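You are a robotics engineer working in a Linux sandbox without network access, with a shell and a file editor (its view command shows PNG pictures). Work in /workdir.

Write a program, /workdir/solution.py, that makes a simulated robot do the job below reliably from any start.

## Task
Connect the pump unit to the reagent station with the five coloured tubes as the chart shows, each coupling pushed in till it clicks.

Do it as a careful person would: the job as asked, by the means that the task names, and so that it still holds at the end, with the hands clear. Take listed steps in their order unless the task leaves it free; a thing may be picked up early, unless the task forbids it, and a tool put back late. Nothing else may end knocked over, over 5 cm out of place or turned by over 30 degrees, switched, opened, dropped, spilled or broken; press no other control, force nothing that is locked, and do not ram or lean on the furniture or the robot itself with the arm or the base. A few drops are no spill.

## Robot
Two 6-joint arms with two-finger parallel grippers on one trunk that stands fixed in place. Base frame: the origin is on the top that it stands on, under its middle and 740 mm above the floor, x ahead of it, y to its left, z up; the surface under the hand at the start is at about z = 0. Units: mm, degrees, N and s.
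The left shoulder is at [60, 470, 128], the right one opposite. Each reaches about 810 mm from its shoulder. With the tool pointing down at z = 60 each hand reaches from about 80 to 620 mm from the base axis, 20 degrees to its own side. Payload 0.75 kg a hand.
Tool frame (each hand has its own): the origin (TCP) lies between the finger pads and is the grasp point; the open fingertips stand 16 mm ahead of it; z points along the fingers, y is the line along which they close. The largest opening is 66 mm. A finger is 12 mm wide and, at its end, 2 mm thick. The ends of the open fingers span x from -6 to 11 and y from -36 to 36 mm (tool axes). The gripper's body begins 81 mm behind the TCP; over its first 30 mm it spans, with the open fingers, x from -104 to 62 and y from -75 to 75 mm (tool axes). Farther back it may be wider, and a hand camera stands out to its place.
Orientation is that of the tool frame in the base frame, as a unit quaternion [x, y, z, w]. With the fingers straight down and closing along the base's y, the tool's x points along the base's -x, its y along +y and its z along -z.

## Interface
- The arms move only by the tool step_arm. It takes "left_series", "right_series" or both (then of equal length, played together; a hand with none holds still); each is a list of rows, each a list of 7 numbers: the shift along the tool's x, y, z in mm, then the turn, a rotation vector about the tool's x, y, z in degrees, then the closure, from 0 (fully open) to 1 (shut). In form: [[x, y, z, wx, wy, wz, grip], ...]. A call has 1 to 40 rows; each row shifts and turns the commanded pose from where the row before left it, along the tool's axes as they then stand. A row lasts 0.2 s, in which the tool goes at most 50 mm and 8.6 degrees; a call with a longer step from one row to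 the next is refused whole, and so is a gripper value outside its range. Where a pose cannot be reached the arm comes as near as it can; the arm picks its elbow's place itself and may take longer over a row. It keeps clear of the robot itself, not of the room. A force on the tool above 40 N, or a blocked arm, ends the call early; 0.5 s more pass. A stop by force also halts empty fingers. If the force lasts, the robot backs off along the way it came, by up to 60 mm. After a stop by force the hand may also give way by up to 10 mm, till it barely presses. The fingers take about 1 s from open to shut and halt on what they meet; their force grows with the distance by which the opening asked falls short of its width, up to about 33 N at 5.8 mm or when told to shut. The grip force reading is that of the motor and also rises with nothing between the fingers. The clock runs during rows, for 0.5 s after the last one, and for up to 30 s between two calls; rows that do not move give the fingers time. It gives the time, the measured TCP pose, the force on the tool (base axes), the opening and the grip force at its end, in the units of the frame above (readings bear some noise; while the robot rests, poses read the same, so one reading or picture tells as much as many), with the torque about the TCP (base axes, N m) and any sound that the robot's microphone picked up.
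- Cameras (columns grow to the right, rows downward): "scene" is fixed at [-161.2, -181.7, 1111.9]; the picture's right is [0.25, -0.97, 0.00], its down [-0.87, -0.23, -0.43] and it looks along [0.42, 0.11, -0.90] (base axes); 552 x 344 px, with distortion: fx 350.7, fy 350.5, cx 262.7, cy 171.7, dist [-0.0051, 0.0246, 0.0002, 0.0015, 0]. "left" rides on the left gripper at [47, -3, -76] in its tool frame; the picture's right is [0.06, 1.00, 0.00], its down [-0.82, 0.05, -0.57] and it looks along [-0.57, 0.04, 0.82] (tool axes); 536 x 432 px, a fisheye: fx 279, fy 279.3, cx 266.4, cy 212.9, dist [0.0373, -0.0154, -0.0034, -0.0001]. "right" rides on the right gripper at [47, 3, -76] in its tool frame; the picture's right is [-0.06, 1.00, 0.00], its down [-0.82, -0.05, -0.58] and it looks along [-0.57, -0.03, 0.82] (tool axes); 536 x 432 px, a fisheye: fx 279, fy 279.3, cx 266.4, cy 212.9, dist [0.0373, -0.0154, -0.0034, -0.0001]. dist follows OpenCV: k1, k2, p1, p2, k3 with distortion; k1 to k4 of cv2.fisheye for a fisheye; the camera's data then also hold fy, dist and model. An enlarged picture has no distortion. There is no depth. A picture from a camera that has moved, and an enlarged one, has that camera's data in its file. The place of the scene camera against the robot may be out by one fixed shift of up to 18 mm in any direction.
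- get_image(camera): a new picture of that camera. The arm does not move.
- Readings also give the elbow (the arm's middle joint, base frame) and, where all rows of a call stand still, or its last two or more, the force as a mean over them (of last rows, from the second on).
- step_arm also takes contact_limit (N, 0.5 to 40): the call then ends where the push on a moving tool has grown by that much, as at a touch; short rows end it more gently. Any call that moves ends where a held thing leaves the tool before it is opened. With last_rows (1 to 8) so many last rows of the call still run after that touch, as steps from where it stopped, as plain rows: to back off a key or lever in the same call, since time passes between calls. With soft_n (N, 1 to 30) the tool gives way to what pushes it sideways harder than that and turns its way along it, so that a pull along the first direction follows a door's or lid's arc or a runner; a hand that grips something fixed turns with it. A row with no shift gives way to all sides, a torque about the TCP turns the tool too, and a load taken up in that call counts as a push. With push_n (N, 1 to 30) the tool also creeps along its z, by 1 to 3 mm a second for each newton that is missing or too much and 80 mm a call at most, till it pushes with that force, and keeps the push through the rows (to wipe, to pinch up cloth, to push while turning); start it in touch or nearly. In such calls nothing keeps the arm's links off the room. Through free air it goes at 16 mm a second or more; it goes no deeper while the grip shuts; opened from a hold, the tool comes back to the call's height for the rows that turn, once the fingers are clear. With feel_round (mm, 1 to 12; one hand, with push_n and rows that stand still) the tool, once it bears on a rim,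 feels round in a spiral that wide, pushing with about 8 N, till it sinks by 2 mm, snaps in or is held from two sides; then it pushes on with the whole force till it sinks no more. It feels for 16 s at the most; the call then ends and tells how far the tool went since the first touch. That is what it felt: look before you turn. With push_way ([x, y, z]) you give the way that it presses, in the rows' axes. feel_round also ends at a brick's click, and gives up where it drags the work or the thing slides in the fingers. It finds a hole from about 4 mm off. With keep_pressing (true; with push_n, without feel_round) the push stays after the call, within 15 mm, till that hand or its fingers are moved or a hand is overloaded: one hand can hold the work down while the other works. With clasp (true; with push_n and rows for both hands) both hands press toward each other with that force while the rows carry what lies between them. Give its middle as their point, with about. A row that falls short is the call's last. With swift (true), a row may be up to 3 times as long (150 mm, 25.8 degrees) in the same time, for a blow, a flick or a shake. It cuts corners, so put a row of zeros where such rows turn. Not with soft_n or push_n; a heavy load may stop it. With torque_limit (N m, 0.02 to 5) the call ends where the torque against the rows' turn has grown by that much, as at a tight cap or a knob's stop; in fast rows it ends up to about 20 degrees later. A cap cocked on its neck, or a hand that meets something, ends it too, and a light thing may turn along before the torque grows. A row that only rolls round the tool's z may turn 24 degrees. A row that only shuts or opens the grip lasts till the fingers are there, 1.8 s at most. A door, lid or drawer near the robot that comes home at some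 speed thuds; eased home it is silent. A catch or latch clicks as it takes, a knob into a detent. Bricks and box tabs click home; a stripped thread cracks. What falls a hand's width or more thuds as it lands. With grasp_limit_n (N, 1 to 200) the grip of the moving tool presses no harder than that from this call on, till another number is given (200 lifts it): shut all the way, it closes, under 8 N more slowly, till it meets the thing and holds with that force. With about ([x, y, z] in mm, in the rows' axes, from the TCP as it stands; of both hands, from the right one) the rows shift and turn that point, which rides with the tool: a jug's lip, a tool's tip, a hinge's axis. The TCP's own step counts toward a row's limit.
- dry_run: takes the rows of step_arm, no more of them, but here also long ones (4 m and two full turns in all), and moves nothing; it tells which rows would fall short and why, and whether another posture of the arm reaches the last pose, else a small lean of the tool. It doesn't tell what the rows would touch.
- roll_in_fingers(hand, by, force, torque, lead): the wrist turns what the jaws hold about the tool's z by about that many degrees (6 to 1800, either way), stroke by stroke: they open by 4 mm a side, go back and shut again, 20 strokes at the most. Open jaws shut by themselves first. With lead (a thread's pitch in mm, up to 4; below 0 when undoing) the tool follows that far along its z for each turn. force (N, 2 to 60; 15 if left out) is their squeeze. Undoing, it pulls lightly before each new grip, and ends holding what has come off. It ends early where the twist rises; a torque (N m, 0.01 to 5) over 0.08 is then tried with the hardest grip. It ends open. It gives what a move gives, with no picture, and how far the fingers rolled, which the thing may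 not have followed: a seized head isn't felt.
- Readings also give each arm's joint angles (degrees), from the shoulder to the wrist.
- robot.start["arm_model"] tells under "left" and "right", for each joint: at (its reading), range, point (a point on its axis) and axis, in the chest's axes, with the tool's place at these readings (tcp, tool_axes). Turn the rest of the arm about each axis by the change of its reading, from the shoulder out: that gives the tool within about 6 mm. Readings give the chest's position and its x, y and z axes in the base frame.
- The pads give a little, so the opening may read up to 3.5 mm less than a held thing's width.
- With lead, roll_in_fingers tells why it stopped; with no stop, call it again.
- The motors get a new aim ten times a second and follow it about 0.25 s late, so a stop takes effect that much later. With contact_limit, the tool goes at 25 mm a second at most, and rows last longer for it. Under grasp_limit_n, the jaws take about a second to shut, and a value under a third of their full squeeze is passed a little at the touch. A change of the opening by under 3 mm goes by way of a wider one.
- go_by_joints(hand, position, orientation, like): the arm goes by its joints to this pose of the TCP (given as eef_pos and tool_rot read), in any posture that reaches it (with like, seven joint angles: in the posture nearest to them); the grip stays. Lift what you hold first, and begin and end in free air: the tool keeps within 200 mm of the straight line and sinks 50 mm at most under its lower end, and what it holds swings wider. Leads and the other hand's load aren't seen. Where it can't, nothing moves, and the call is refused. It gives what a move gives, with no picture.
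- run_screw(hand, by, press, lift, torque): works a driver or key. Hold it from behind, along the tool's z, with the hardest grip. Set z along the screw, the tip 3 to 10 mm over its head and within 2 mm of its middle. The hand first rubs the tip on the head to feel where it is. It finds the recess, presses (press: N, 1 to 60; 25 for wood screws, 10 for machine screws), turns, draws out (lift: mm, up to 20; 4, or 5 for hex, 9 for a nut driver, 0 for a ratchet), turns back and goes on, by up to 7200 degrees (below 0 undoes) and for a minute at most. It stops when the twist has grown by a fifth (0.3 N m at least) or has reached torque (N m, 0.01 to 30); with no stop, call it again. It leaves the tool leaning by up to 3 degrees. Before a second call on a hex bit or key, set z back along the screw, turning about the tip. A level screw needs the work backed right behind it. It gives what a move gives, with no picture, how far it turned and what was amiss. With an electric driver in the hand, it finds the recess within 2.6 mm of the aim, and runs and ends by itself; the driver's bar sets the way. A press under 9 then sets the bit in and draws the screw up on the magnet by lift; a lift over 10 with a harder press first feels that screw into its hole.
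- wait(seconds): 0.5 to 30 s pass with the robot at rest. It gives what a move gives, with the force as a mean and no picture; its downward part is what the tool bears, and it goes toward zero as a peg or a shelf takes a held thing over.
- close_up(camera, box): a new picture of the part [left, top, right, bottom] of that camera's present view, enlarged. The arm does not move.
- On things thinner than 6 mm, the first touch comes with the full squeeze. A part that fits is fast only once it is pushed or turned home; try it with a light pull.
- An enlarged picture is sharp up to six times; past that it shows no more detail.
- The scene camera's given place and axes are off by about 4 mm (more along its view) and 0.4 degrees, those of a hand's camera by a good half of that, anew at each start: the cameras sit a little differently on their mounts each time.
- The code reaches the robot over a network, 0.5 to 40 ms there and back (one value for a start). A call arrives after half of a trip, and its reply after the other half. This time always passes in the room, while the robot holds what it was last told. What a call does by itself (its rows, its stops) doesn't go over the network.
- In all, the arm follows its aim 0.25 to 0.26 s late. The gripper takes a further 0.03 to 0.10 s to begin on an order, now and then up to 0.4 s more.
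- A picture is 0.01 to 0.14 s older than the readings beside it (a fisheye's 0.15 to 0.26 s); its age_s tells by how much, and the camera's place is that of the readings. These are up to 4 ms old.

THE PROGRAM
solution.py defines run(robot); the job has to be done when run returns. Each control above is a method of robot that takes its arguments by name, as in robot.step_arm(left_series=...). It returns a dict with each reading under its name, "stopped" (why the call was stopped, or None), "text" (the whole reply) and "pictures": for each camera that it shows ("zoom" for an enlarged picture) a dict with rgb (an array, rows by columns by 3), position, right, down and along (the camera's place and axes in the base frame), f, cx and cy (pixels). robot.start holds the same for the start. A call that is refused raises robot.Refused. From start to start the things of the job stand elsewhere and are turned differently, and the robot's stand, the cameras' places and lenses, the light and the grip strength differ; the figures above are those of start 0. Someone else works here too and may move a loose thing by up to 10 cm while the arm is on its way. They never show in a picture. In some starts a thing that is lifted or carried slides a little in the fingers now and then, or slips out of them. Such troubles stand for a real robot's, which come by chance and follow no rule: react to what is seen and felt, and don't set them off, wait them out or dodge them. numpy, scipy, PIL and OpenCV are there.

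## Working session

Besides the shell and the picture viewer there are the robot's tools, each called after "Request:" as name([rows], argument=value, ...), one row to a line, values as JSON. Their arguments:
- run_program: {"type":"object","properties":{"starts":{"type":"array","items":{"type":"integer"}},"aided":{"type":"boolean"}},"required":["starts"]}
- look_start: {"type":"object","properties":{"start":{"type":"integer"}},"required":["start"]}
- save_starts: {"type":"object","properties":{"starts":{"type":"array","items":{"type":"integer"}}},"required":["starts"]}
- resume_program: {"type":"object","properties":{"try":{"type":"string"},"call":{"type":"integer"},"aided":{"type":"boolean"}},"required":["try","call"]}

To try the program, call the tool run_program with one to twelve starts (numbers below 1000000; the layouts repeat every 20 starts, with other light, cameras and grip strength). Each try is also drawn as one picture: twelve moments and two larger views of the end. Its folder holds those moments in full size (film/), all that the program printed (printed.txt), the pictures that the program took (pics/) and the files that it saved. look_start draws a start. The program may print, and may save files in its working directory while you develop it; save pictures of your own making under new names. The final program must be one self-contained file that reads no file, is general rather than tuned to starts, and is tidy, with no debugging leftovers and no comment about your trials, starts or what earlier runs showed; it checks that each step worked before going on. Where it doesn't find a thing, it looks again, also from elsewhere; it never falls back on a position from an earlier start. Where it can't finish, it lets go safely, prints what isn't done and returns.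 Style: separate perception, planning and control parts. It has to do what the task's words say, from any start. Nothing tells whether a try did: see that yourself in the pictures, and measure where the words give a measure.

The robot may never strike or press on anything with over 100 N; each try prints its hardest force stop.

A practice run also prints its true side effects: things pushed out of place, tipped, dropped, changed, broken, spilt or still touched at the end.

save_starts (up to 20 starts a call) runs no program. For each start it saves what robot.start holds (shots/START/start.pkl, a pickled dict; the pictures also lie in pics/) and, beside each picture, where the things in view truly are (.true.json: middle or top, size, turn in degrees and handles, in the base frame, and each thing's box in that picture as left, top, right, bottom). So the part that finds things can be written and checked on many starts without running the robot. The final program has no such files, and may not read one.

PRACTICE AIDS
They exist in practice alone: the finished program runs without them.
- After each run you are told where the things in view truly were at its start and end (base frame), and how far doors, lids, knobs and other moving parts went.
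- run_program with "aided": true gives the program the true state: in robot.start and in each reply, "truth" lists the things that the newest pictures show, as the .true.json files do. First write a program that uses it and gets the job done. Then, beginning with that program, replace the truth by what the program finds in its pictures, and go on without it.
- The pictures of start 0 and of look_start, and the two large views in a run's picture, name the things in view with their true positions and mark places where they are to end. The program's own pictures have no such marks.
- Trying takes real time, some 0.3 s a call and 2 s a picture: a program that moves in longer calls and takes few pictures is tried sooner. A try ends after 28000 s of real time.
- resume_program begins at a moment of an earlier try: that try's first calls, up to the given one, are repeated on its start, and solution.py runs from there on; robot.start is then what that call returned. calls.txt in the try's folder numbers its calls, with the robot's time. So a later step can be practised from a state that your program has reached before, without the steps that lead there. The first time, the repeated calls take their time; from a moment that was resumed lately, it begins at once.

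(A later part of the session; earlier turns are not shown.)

Request:
run_program(starts=[260,261,262,263,264,265,266,267,268,269,270,271])

```text
start 260: the program ran to its end; ended at 695 s after 488 calls; force stops 0; side effects: none; picture: runs/042_start260/film.png
truly, at the start (base frame, mm): blue tube middle [233.0, -37.0, 4.0]; blue coupling middle [172.0, 240.0, 8.0], turned -78.0 degrees; blue coupling middle [272.0, -320.0, 8.0], turned -178.0 degrees; green tube middle [236.0, 158.0, 5.0]; green coupling middle [173.0, 439.0, 8.0], turned -76.0 degrees; green coupling middle [298.0, -123.0, 8.0], turned -77.0 degrees; red tube middle [280.0, 75.0, 3.0]; red coupling middle [295.0, 363.0, 8.0], turned 17.0 degrees; red coupling middle [270.0, -212.0, 8.0], turned 11.0 degrees; yellow tube middle [95.0, 64.0, 3.0]; yellow coupling middle [89.0, 352.0, 8.0], turned -63.0 degrees; yellow coupling middle [102.0, -224.0, 8.0], turned -106.0 degrees; black tube middle [208.0, 77.0, 3.0]; black coupling middle [269.0, 358.0, 8.0], turned 51.0 degrees; black coupling middle [154.0, -205.0, 8.0], turned -77.0 degrees
truly, at the end (base frame, mm): blue tube middle [159.0, 85.0, 28.0]; blue coupling middle [298.0, 210.0, 60.0], turned -46.0 degrees; blue coupling middle [298.0, -2.0, 60.0], turned -108.0 degrees; green tube middle [182.0, 129.0, 31.0]; green coupling middle [298.0, 318.0, 60.0], turned -60.0 degrees; green coupling middle [297.0, -56.0, 60.0], turned 105.0 degrees; red tube middle [161.0, 12.0, 26.0]; red coupling middle [298.0, 102.0, 60.0], turned -70.0 degrees; red coupling middle [298.0, -110.0, 60.0], turned -119.0 degrees; yellow tube middle [198.0, 49.0, 44.0]; yellow coupling middle [298.0, 264.0, 60.0], turned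 -120.0 degrees; yellow coupling middle [298.0, -164.0, 60.0], turned -93.0 degrees; black tube middle [185.0, -32.0, 26.0]; black coupling middle [298.0, 156.0, 60.0], turned 61.0 degrees; black coupling middle [298.0, -218.0, 60.0], turned -68.0 degrees
Trouble with the yellow coupling for the pump: it is not to be seen where it lay
All five tubes are connected.

start 261: the program ran to its end; ended at 540 s after 421 calls; force stops 0; side effects: none; picture: runs/042_start261/film.png
truly, at the start (base frame, mm): blue tube middle [365.0, 83.0, 3.0]; blue coupling middle [410.0, 367.0, 8.0], turned 66.0 degrees; blue coupling middle [309.0, -200.0, 8.0], turned 84.0 degrees; green tube middle [277.0, -31.0, 3.0]; green coupling middle [273.0, 257.0, 8.0], turned -61.0 degrees; green coupling middle [282.0, -319.0, 8.0], turned -69.0 degrees; red tube middle [417.0, 67.0, 3.0]; red coupling middle [460.0, 351.0, 8.0], turned -54.0 degrees; red coupling middle [373.0, -218.0, 8.0], turned -55.0 degrees; yellow tube middle [186.0, 119.0, 3.0]; yellow coupling middle [190.0, 407.0, 8.0], turned -65.0 degrees; yellow coupling middle [182.0, -169.0, 8.0], turned -108.0 degrees; black tube middle [343.0, -16.0, 4.0]; black coupling middle [371.0, 270.0, 8.0], turned 43.0 degrees; black coupling middle [331.0, -304.0, 8.0], turned 1.0 degrees
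truly, at the end (base frame, mm): blue tube middle [308.0, 50.0, 25.0]; blue coupling middle [448.0, 160.0, 60.0], turned 86.0 degrees; blue coupling middle [448.0, -52.0, 60.0], turned 175.0 degrees; green tube middle [331.0, 81.0, 35.0]; green coupling middle [448.0, 268.0, 60.0], turned -72.0 degrees; green coupling middle [448.0, -106.0, 60.0], turned 139.0 degrees; red tube middle [307.0, -58.0, 26.0]; red coupling middle [448.0, 52.0, 60.0], turned -21.0 degrees; red coupling middle [448.0, -160.0, 60.0], turned 125.0 degrees; yellow tube middle [348.0, 0.0, 43.0]; yellow coupling middle [448.0, 214.0, 60.0], turned -83.0 degrees; yellow coupling middle [448.0, -214.0, 60.0], turned 96.0 degrees; black tube middle [334.0, -81.0, 27.0]; black coupling middle [448.0, 106.0, 60.0], turned 88.0 degrees; black coupling middle [448.0, -268.0, 60.0], turned -88.0 degrees
All five tubes are connected.

start 262: the program ran to its end; ended at 674 s after 469 calls; force stops 0; side effects: none; picture: runs/042_start262/film.png
truly, at the start (base frame, mm): blue tube middle [200.0, 39.0, 3.0]; blue coupling middle [193.0, 327.0, 8.0], turned -89.0 degrees; blue coupling middle [206.0, -249.0, 8.0], turned -97.0 degrees; green tube middle [105.0, 35.0, 3.0]; green coupling middle [83.0, 323.0, 8.0], turned -57.0 degrees; green coupling middle [128.0, -252.0, 8.0], turned -65.0 degrees; red tube middle [254.0, -102.0, 3.0]; red coupling middle [266.0, 185.0, 8.0], turned -48.0 degrees; red coupling middle [242.0, -390.0, 8.0], turned -49.0 degrees; yellow tube middle [63.0, 51.0, 3.0]; yellow coupling middle [42.0, 338.0, 8.0], turned -60.0 degrees; yellow coupling middle [84.0, -236.0, 8.0], turned -103.0 degrees; black tube middle [168.0, -48.0, 3.0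]; black coupling middle [161.0, 240.0, 8.0], turned -60.0 degrees; black coupling middle [175.0, -336.0, 8.0], turned -68.0 degrees
truly, at the end (base frame, mm): blue tube middle [158.0, -4.0, 25.0]; blue coupling middle [298.0, 110.0, 60.0], turned 54.0 degrees; blue coupling middle [298.0, -102.0, 60.0], turned 153.0 degrees; green tube middle [181.0, 32.0, 35.0]; green coupling middle [298.0, 218.0, 60.0], turned 5.0 degrees; green coupling middle [298.0, -156.0, 60.0], turned 112.0 degrees; red tube middle [159.0, -85.0, 25.0]; red coupling middle [298.0, 2.0, 60.0], turned 13.0 degrees; red coupling middle [298.0, -210.0, 60.0], turned 163.0 degrees; yellow tube middle [197.0, -49.0, 43.0]; yellow coupling middle [298.0, 164.0, 60.0], turned 77.0 degrees; yellow coupling middle [298.0, -264.0, 60.0], turned -120.0 degrees; black tube middle [180.0, -133.0, 35.0]; black coupling middle [298.0, 56.0, 60.0], turned 35.0 degrees; black coupling middle [298.0, -318.0, 60.0], turned 144.0 degrees
All five tubes are connected.

start 263: the program ran to its end; ended at 605 s after 439 calls; force stops 0; side effects: none; picture: runs/042_start263/film.png
truly, at the start (base frame, mm): blue tube middle [389.0, 86.0, 3.0]; blue coupling middle [364.0, 373.0, 8.0], turned -77.0 degrees; blue coupling middle [435.0, -196.0, 8.0], turned 109.0 degrees; green tube middle [277.0, 24.0, 3.0]; green coupling middle [279.0, 313.0, 8.0], turned -62.0 degrees; green coupling middle [274.0, -263.0, 8.0], turned -70.0 degrees; red tube middle [427.0, -68.0, 4.0]; red coupling middle [445.0, 217.0, 8.0], turned -147.0 degrees; red coupling middle [385.0, -352.0, 8.0], turned 36.0 degrees; yellow tube middle [233.0, -79.0, 3.0]; yellow coupling middle [231.0, 210.0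, 8.0], turned -64.0 degrees; yellow coupling middle [235.0, -366.0, 8.0], turned -107.0 degrees; black tube middle [309.0, -26.0, 3.0]; black coupling middle [311.0, 262.0, 8.0], turned -62.0 degrees; black coupling middle [308.0, -314.0, 8.0], turned -70.0 degrees
truly, at the end (base frame, mm): blue tube middle [325.0, 6.0, 26.0]; blue coupling middle [448.0, 160.0, 60.0], turned -14.0 degrees; blue coupling middle [448.0, -52.0, 60.0], turned -120.0 degrees; green tube middle [334.0, 71.0, 31.0]; green coupling middle [448.0, 268.0, 60.0], turned 101.0 degrees; green coupling middle [448.0, -106.0, 60.0], turned 44.0 degrees; red tube middle [322.0, -8.0, 30.0]; red coupling middle [448.0, 52.0, 60.0], turned 73.0 degrees; red coupling middle [448.0, -160.0, 60.0], turned 104.0 degrees; yellow tube middle [348.0, 0.0, 44.0]; yellow coupling middle [448.0, 214.0, 60.0], turned 101.0 degrees; yellow coupling middle [448.0, -214.0, 60.0], turned -8.0 degrees; black tube middle [337.0, -68.0, 26.0]; black coupling middle [448.0, 106.0, 60.0], turned -78.0 degrees; black coupling middle [448.0, -268.0, 60.0], turned -72.0 degrees
All five tubes are connected.

start 264: the program ran to its end; ended at 591 s after 445 calls; force stops 0; side effects: none; picture: runs/042_start264/film.png
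truly, at the start (base frame, mm): blue tube middle [195.0, 63.0, 3.0]; blue coupling middle [201.0, 351.0, 8.0], turned -91.0 degrees; blue coupling middle [189.0, -225.0, 8.0], turned -99.0 degrees; green tube middle [108.0, 39.0, 4.0]; green coupling middle [126.0, 325.0, 8.0], turned -58.0 degrees; green coupling middle [81.0, -247.0, 8.0], turned 104.0 degrees; red tube middle [317.0, -79.0, 3.0]; red coupling middle [308.0, 209.0, 8.0], turned -44.0 degrees; red coupling middle [325.0, -367.0, 8.0], turned -45.0 degrees; yellow tube middle [86.0, 22.0, 3.0]; yellow coupling middle [34.0, 305.0, 8.0], turned -79.0 degrees; yellow coupling middle [147.0, -257.0, 8.0], turned -59.0 degrees; black tube middle [238.0, -69.0, 3.0]; black coupling middle [230.0, 218.0, 8.0], turned -60.0 degrees; black coupling middle [246.0, -357.0, 8.0], turned -68.0 degrees
truly, at the end (base frame, mm): blue tube middle [207.0, -1.0, 25.0]; blue coupling middle [348.0, 110.0, 60.0], turned 25.0 degrees; blue coupling middle [348.0, -102.0, 60.0], turned 160.0 degrees; green tube middle [231.0, 30.0, 35.0]; green coupling middle [348.0, 218.0, 60.0], turned 61.0 degrees; green coupling middle [348.0, -156.0, 60.0], turned -38.0 degrees; red tube middle [207.0, -105.0, 26.0]; red coupling middle [348.0, 2.0, 60.0], turned -69.0 degrees; red coupling middle [348.0, -210.0, 60.0], turned 120.0 degrees; yellow tube middle [248.0, -54.0, 43.0]; yellow coupling middle [348.0, 164.0, 60.0], turned 42.0 degrees; yellow coupling middle [348.0, -264.0, 60.0], turned -175.0 degrees; black tube middle [235.0, -133.0, 26.0]; black coupling middle [348.0, 56.0, 60.0], turned -171.0 degrees; black coupling middle [348.0, -318.0, 60.0], turned -97.0 degrees
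All five tubes are connected.

start 265: the program ran to its end; ended at 739 s after 512 calls; force stops 0; side effects: none; picture: runs/042_start265/film.png
truly, at the start (base frame, mm): blue tube middle [318.0, 64.0, 3.0]; blue coupling middle [325.0, 352.0, 8.0], turned -91.0 degrees; blue coupling middle [311.0, -224.0, 8.0], turned -99.0 degrees; green tube middle [156.0, 71.0, 3.0]; green coupling middle [99.0, 352.0, 8.0], turned -83.0 degrees; green coupling middle [232.0, -205.0, 8.0], turned 4.0 degrees; red tube middle [360.0, -36.0, 4.0]; red coupling middle [337.0, 251.0, 8.0], turned 77.0 degrees; red coupling middle [400.0, -321.0, 9.0], turned -79.0 degrees; yellow tube middle [195.0, -50.0, 4.0]; yellow coupling middle [180.0, 235.0, 8.0], turned -178.0 degrees; yellow coupling middle [176.0, -336.0, 8.0], turned 119.0 degrees; black tube middle [383.0, -144.0, 3.0]; black coupling middle [388.0, 143.0, 8.0], turned -76.0 degrees; black coupling middle [353.0, -430.0, 8.0], turned -40.0 degrees
truly, at the end (base frame, mm): blue tube middle [257.0, -4.0, 26.0]; blue coupling middle [398.0, 110.0, 60.0], turned 60.0 degrees; blue coupling middle [398.0, -102.0, 60.0], turned 172.0 degrees; green tube middle [282.0, 25.0, 36.0]; green coupling middle [398.0, 218.0, 60.0], turned -114.0 degrees; green coupling middle [398.0, -156.0, 60.0], turned -120.0 degrees; red tube middle [258.0, -91.0, 25.0]; red coupling middle [398.0, 2.0, 60.0], turned -43.0 degrees; red coupling middle [397.0, -210.0, 60.0], turned 152.0 degrees; yellow tube middle [298.0, -50.0, 43.0]; yellow coupling middle [398.0, 164.0, 60.0], turned -85.0 degrees; yellow coupling middle [398.0, -264.0, 60.0], turned -102.0 degrees; black tube middle [285.0, -133.0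, 26.0]; black coupling middle [398.0, 56.0, 60.0], turned -59.0 degrees; black coupling middle [398.0, -318.0, 60.0], turned 161.0 degrees
Trouble with the black coupling for the station: stopped in row 4 (right hand): the held thing left the tool; the commanded pose is now the measured one
All five tubes are connected.

start 266: the program ran to its end; ended at 602 s after 439 calls; force stops 0; side effects: none; picture: runs/042_start266/film.png
truly, at the start (base frame, mm): blue tube middle [319.0, 97.0, 3.0]; blue coupling middle [303.0, 385.0, 8.0], turned 101.0 degrees; blue coupling middle [331.0, -190.0, 8.0], turned 106.0 degrees; green tube middle [225.0, 94.0, 4.0]; green coupling middle [230.0, 373.0, 8.0], turned -93.0 degrees; green coupling middle [148.0, -180.0, 8.0], turned -57.0 degrees; red tube middle [296.0, 26.0, 4.0]; red coupling middle [333.0, 312.0, 8.0], turned -97.0 degrees; red coupling middle [272.0, -260.0, 8.0], turned 40.0 degrees; yellow tube middle [107.0, -17.0, 3.0]; yellow coupling middle [93.0, 271.0, 8.0], turned -61.0 degrees; yellow coupling middle [121.0, -304.0, 8.0], turned -104.0 degrees; black tube middle [190.0, 28.0, 3.0]; black coupling middle [164.0, 315.0, 8.0], turned -63.0 degrees; black coupling middle [200.0, -258.0, 8.0], turned -69.0 degrees
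truly, at the end (base frame, mm): blue tube middle [222.0, 13.0, 28.0]; blue coupling middle [348.0, 160.0, 60.0], turned -36.0 degrees; blue coupling middle [348.0, -52.0, 60.0], turned -105.0 degrees; green tube middle [242.0, 63.0, 27.0]; green coupling middle [348.0, 268.0, 60.0], turned -17.0 degrees; green coupling middle [348.0, -106.0, 60.0], turned 83.0 degrees; red tube middle [214.0, -20.0, 29.0]; red coupling middle [348.0, 52.0, 60.0], turned -58.0 degrees; red coupling middle [348.0, -160.0, 60.0], turned 145.0 degrees; yellow tube middle [248.0, 1.0, 42.0]; yellow coupling middle [348.0, 214.0, 60.0], turned -76.0 degrees; yellow coupling middle [348.0, -214.0, 60.0], turned -85.0 degrees; black tube middle [234.0, -73.0, 26.0]; black coupling middle [348.0, 106.0, 60.0], turned -90.0 degrees; black coupling middle [347.0, -268.0, 60.0], turned -107.0 degrees
All five tubes are connected.

start 267: the program ran to its end; ended at 629 s after 455 calls; force stops 0; side effects: none; picture: runs/042_start267/film.png
truly, at the start (base frame, mm): blue tube middle [241.0, 41.0, 3.0]; blue coupling middle [212.0, 327.0, 8.0], turned -84.0 degrees; blue coupling middle [270.0, -246.0, 8.0], turned -92.0 degrees; green tube middle [162.0, 22.0, 3.0]; green coupling middle [161.0, 310.0, 8.0], turned -62.0 degrees; green coupling middle [162.0, -266.0, 8.0], turned -69.0 degrees; red tube middle [307.0, 17.0, 7.0]; red coupling middle [323.0, 303.0, 8.0], turned 172.0 degrees; red coupling middle [346.0, -267.0, 8.0], turned 10.0 degrees; yellow tube middle [77.0, 24.0, 3.0]; yellow coupling middle [101.0, 311.0, 8.0], turned -69.0 degrees; yellow coupling middle [53.0, -263.0, 8.0], turned -112.0 degrees; black tube middle [323.0, -59.0,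 3.0]; black coupling middle [342.0, 227.0, 8.0], turned 33.0 degrees; black coupling middle [317.0, -345.0, 8.0], turned -121.0 degrees
truly, at the end (base frame, mm): blue tube middle [209.0, 18.0, 25.0]; blue coupling middle [348.0, 110.0, 60.0], turned -108.0 degrees; blue coupling middle [348.0, -102.0, 60.0], turned 149.0 degrees; green tube middle [230.0, 29.0, 37.0]; green coupling middle [348.0, 218.0, 60.0], turned 126.0 degrees; green coupling middle [348.0, -156.0, 60.0], turned -88.0 degrees; red tube middle [214.0, -75.0, 31.0]; red coupling middle [348.0, 2.0, 60.0], turned 90.0 degrees; red coupling middle [348.0, -210.0, 60.0], turned 90.0 degrees; yellow tube middle [247.0, -49.0, 44.0]; yellow coupling middle [348.0, 164.0, 60.0], turned 149.0 degrees; yellow coupling middle [348.0, -264.0, 60.0], turned -59.0 degrees; black tube middle [239.0, -120.0, 32.0]; black coupling middle [348.0, 56.0, 60.0], turned -74.0 degrees; black coupling middle [348.0, -318.0, 60.0], turned -143.0 degrees
Trouble with the red coupling for the station: stopped in row 3 (right hand): the held thing left the tool; the commanded pose is now the measured one
All five tubes are connected.

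start 268: the program ran to its end; ended at 758 s after 542 calls; force stops 0; side effects: none; picture: runs/042_start268/film.png
truly, at the start (base frame, mm): blue tube middle [254.0, -49.0, 3.0]; blue coupling middle [249.0, 239.0, 8.0], turned -89.0 degrees; blue coupling middle [259.0, -337.0, 8.0], turned -97.0 degrees; green tube middle [179.0, -62.0, 3.0]; green coupling middle [182.0, 226.0, 8.0], turned -62.0 degrees; green coupling middle [175.0, -350.0, 8.0], turned -70.0 degrees; red tube middle [325.0, -97.0, 3.0]; red coupling middle [337.0, 190.0, 8.0], turned -48.0 degrees; red coupling middle [313.0, -385.0, 8.0], turned -49.0 degrees; yellow tube middle [106.0, 78.0, 3.0]; yellow coupling middle [158.0, 362.0, 8.0], turned -74.0 degrees; yellow coupling middle [55.0, -205.0, 8.0], turned -117.0 degrees; black tube middle [215.0, -50.0, 3.0]; black coupling middle [215.0, 238.0, 8.0], turned -66.0 degrees; black coupling middle [215.0, -338.0, 8.0], turned -72.0 degrees
truly, at the end (base frame, mm): blue tube middle [216.0, -25.0, 24.0]; blue coupling middle [347.0, 110.0, 60.0], turned -69.0 degrees; blue coupling middle [348.0, -102.0, 60.0], turned -119.0 degrees; green tube middle [239.0, 17.0, 39.0]; green coupling middle [348.0, 218.0, 60.0], turned -71.0 degrees; green coupling middle [348.0, -156.0, 60.0], turned -72.0 degrees; red tube middle [222.0, -62.0, 28.0]; red coupling middle [348.0, 2.0, 60.0], turned 64.0 degrees; red coupling middle [348.0, -210.0, 60.0], turned -109.0 degrees; yellow tube middle [247.0, -45.0, 41.0]; yellow coupling middle [348.0, 164.0, 60.0], turned 57.0 degrees; yellow coupling middle [348.0, -264.0, 60.0], turned -105.0 degrees; black tube middle [256.0, -132.0, 49.0]; black coupling middle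 [348.0, 56.0, 60.0], turned -70.0 degrees; black coupling middle [347.0, -318.0, 60.0], turned -89.0 degrees
Trouble with the red coupling for the station: the fingers missed it
Trouble with the black coupling for the pump: it slipped out
All five tubes are connected.

start 269: the program ran to its end; ended at 781 s after 562 calls; force stops 0; side effects: none; picture: runs/042_start269/film.png
truly, at the start (base frame, mm): blue tube middle [268.0, 58.0, 5.0]; blue coupling middle [296.0, 344.0, 8.0], turned -6.0 degrees; blue coupling middle [190.0, -216.0, 8.0], turned 155.0 degrees; green tube middle [218.0, -135.0, 4.0]; green coupling middle [229.0, 152.0, 8.0], turned 29.0 degrees; green coupling middle [229.0, -422.0, 8.0], turned -87.0 degrees; red tube middle [208.0, 64.0, 4.0]; red coupling middle [157.0, 347.0, 8.0], turned 134.0 degrees; red coupling middle [265.0, -218.0, 9.0], turned -75.0 degrees; yellow tube middle [70.0, -12.0, 3.0]; yellow coupling middle [114.0, 271.0, 8.0], turned 69.0 degrees; yellow coupling middle [33.0, -297.0, 8.0], turned -34.0 degrees; black tube middle [92.0, 60.0, 4.0]; black coupling middle [13.0, 336.0, 8.0], turned -47.0 degrees; black coupling middle [146.0, -222.0, 8.0], turned -56.0 degrees
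truly, at the end (base frame, mm): blue tube middle [223.0, -63.0, 29.0]; blue coupling middle [298.0, 110.0, 60.0], turned -90.0 degrees; blue coupling middle [298.0, -102.0, 60.0], turned -69.0 degrees; green tube middle [189.0, 28.0, 28.0]; green coupling middle [298.0, 218.0, 60.0], turned -13.0 degrees; green coupling middle [297.0, -156.0, 60.0], turned 95.0 degrees; red tube middle [187.0, -55.0, 33.0]; red coupling middle [298.0, 2.0, 60.0], turned -88.0 degrees; red coupling middle [298.0, -210.0, 60.0], turned 128.0 degrees; yellow tube middle [195.0, -49.0, 37.0]; yellow coupling middle [298.0, 164.0, 60.0], turned -76.0 degrees; yellow coupling middle [298.0, -263.0, 60.0], turned 109.0 degrees; black tube middle [182.0, -133.0, 26.0]; black coupling middle [298.0, 56.0, 60.0], turned -122.0 degrees; black coupling middle [297.0, -318.0, 60.0], turned 115.0 degrees
Trouble with the black coupling for the pump: no clear way to [156. 128.  72.]
All five tubes are connected.

start 270: the program ran to its end; ended at 610 s after 444 calls; force stops 0; side effects: none; picture: runs/042_start270/film.png
truly, at the start (base frame, mm): blue tube middle [263.0, 102.0, 4.0]; blue coupling middle [217.0, 386.0, 8.0], turned 144.0 degrees; blue coupling middle [312.0, -181.0, 8.0], turned 16.0 degrees; green tube middle [266.0, 86.0, 3.0]; green coupling middle [294.0, 373.0, 8.0], turned 30.0 degrees; green coupling middle [231.0, -199.0, 8.0], turned -101.0 degrees; red tube middle [350.0, -38.0, 5.0]; red coupling middle [373.0, 248.0, 9.0], turned -100.0 degrees; red coupling middle [338.0, -325.0, 8.0], turned -54.0 degrees; yellow tube middle [231.0, -86.0, 3.0]; yellow coupling middle [177.0, 197.0, 8.0], turned 79.0 degrees; yellow coupling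 middle [284.0, -369.0, 8.0], turned -57.0 degrees; black tube middle [361.0, 44.0, 4.0]; black coupling middle [359.0, 332.0, 8.0], turned -101.0 degrees; black coupling middle [360.0, -243.0, 8.0], turned -167.0 degrees
truly, at the end (base frame, mm): blue tube middle [270.0, 72.0, 25.0]; blue coupling middle [398.0, 160.0, 60.0], turned 37.0 degrees; blue coupling middle [398.0, -52.0, 60.0], turned 135.0 degrees; green tube middle [281.0, 82.0, 28.0]; green coupling middle [398.0, 268.0, 60.0], turned 59.0 degrees; green coupling middle [398.0, -106.0, 60.0], turned -29.0 degrees; red tube middle [280.0, -101.0, 31.0]; red coupling middle [398.0, 52.0, 60.0], turned -22.0 degrees; red coupling middle [398.0, -160.0, 60.0], turned -29.0 degrees; yellow tube middle [298.0, 0.0, 41.0]; yellow coupling middle [397.0, 214.0, 60.0], turned -160.0 degrees; yellow coupling middle [398.0, -214.0, 60.0], turned -113.0 degrees; black tube middle [290.0, -74.0, 26.0]; black coupling middle [398.0, 106.0, 60.0], turned 62.0 degrees; black coupling middle [398.0, -268.0, 60.0], turned -130.0 degrees
All five tubes are connected.

start 271: the program ran to its end; ended at 652 s after 463 calls; force stops 0; side effects: none; picture: runs/042_start271/film.png
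truly, at the start (base frame, mm): blue tube middle [290.0, -81.0, 3.0]; blue coupling middle [251.0, 204.0, 8.0], turned -84.0 degrees; blue coupling middle [330.0, -366.0, 8.0], turned -94.0 degrees; green tube middle [197.0, -102.0, 3.0]; green coupling middle [158.0, 183.0, 8.0], turned -30.0 degrees; green coupling middle [239.0, -386.0, 8.0], turned -90.0 degrees; red tube middle [315.0, 2.0, 3.0]; red coupling middle [298.0, 289.0, 8.0], turned -42.0 degrees; red coupling middle [332.0, -286.0, 8.0], turned -43.0 degrees; yellow tube middle [107.0, 51.0, 3.0]; yellow coupling middle [140.0, 337.0, 8.0], turned -71.0 degrees; yellow coupling middle [74.0, -235.0, 8.0], turned -114.0 degrees; black tube middle [222.0, 47.0, 3.0]; black coupling middle [223.0, 335.0, 8.0], turned 30.0 degrees; black coupling middle [226.0, -241.0, 8.0], turned 101.0 degrees
truly, at the end (base frame, mm): blue tube middle [240.0, 31.0, 45.0]; blue coupling middle [348.0, 160.0, 60.0], turned -83.0 degrees; blue coupling middle [348.0, -53.0, 60.0], turned 80.0 degrees; green tube middle [233.0, 64.0, 51.0]; green coupling middle [348.0, 268.0, 60.0], turned -82.0 degrees; green coupling middle [348.0, -106.0, 60.0], turned -98.0 degrees; red tube middle [242.0, -15.0, 50.0]; red coupling middle [348.0, 52.0, 60.0], turned 49.0 degrees; red coupling middle [347.0, -159.0, 60.0], turned -109.0 degrees; yellow tube middle [251.0, 7.0, 30.0]; yellow coupling middle [348.0, 214.0, 60.0], turned -57.0 degrees; yellow coupling middle [348.0, -214.0, 60.0], turned -89.0 degrees; black tube middle [240.0, -87.0, 23.0]; black coupling middle [348.0, 106.0, 60.0], turned -23.0 degrees; black coupling middle [347.0, -268.0, 60.0], turned 155.0 degrees
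All five tubes are connected.
```

View /workdir/runs/042_start268/film.png

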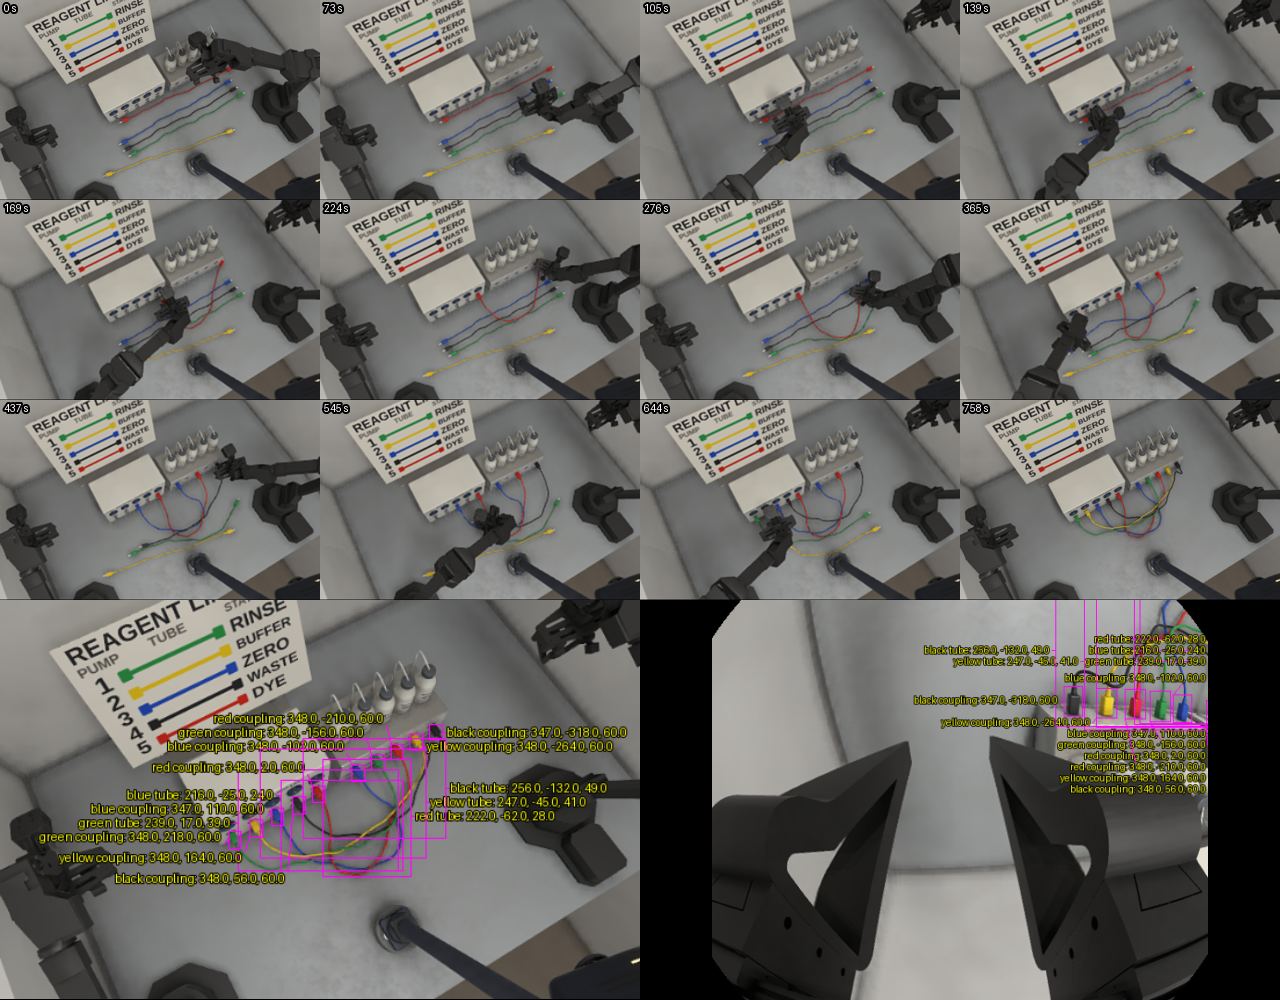

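```bash
cd /workdir; head -c 600 runs/042_start268/calls.txt; echo; for d in runs/042_*; do echo "$d thud $(grep -ci thud $d/calls.txt) snap $(grep -ci snap $d/calls.txt) stop $(grep -ci 'stopped' $d/calls.txt)"; done; cmp solution.py dev/solution_042_clean.py && echo same
```

```text
1 0.8 s go_by_joints
2 1.7 s step_arm
3 2.4 s go_by_joints
4 4.7 s step_arm
5 4.7 s close_up
6 4.7 s close_up
7 4.7 s close_up
8 4.8 s close_up
9 4.8 s close_up
10 4.8 s close_up
11 34.2 s step_arm
12 34.2 s get_image
13 35.8 s step_arm
14 35.8 s get_image
15 38.1 s step_arm
16 38.1 s get_image
17 39.6 s step_arm
18 39.6 s get_image
19 45.2 s step_arm
20 73.3 s step_arm
21 73.3 s get_image
22 74.9 s step_arm
23 74.9 s get_image
24 77.2 s step_arm
25 77.2 s get_image
26 78.7 s step_arm
27 78.7 s get_image
28 84.2 s step_arm
29 104.9 s step_arm
30 104.9 s close_up
31 113.8 s step_arm
32 116.2 s 
runs/042_start260 thud 0 snap 0 stop 0
runs/042_start261 thud 0 snap 0 stop 0
runs/042_start262 thud 0 snap 0 stop 0
runs/042_start263 thud 0 snap 0 stop 0
runs/042_start264 thud 0 snap 0 stop 0
runs/042_start265 thud 0 snap 0 stop 0
runs/042_start266 thud 0 snap 0 stop 0
runs/042_start267 thud 0 snap 0 stop 0
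runs/042_start268 thud 0 snap 0 stop 0
runs/042_start269 thud 0 snap 0 stop 0
runs/042_start270 thud 0 snap 0 stop 0
runs/042_start271 thud 0 snap 0 stop 0
same
```

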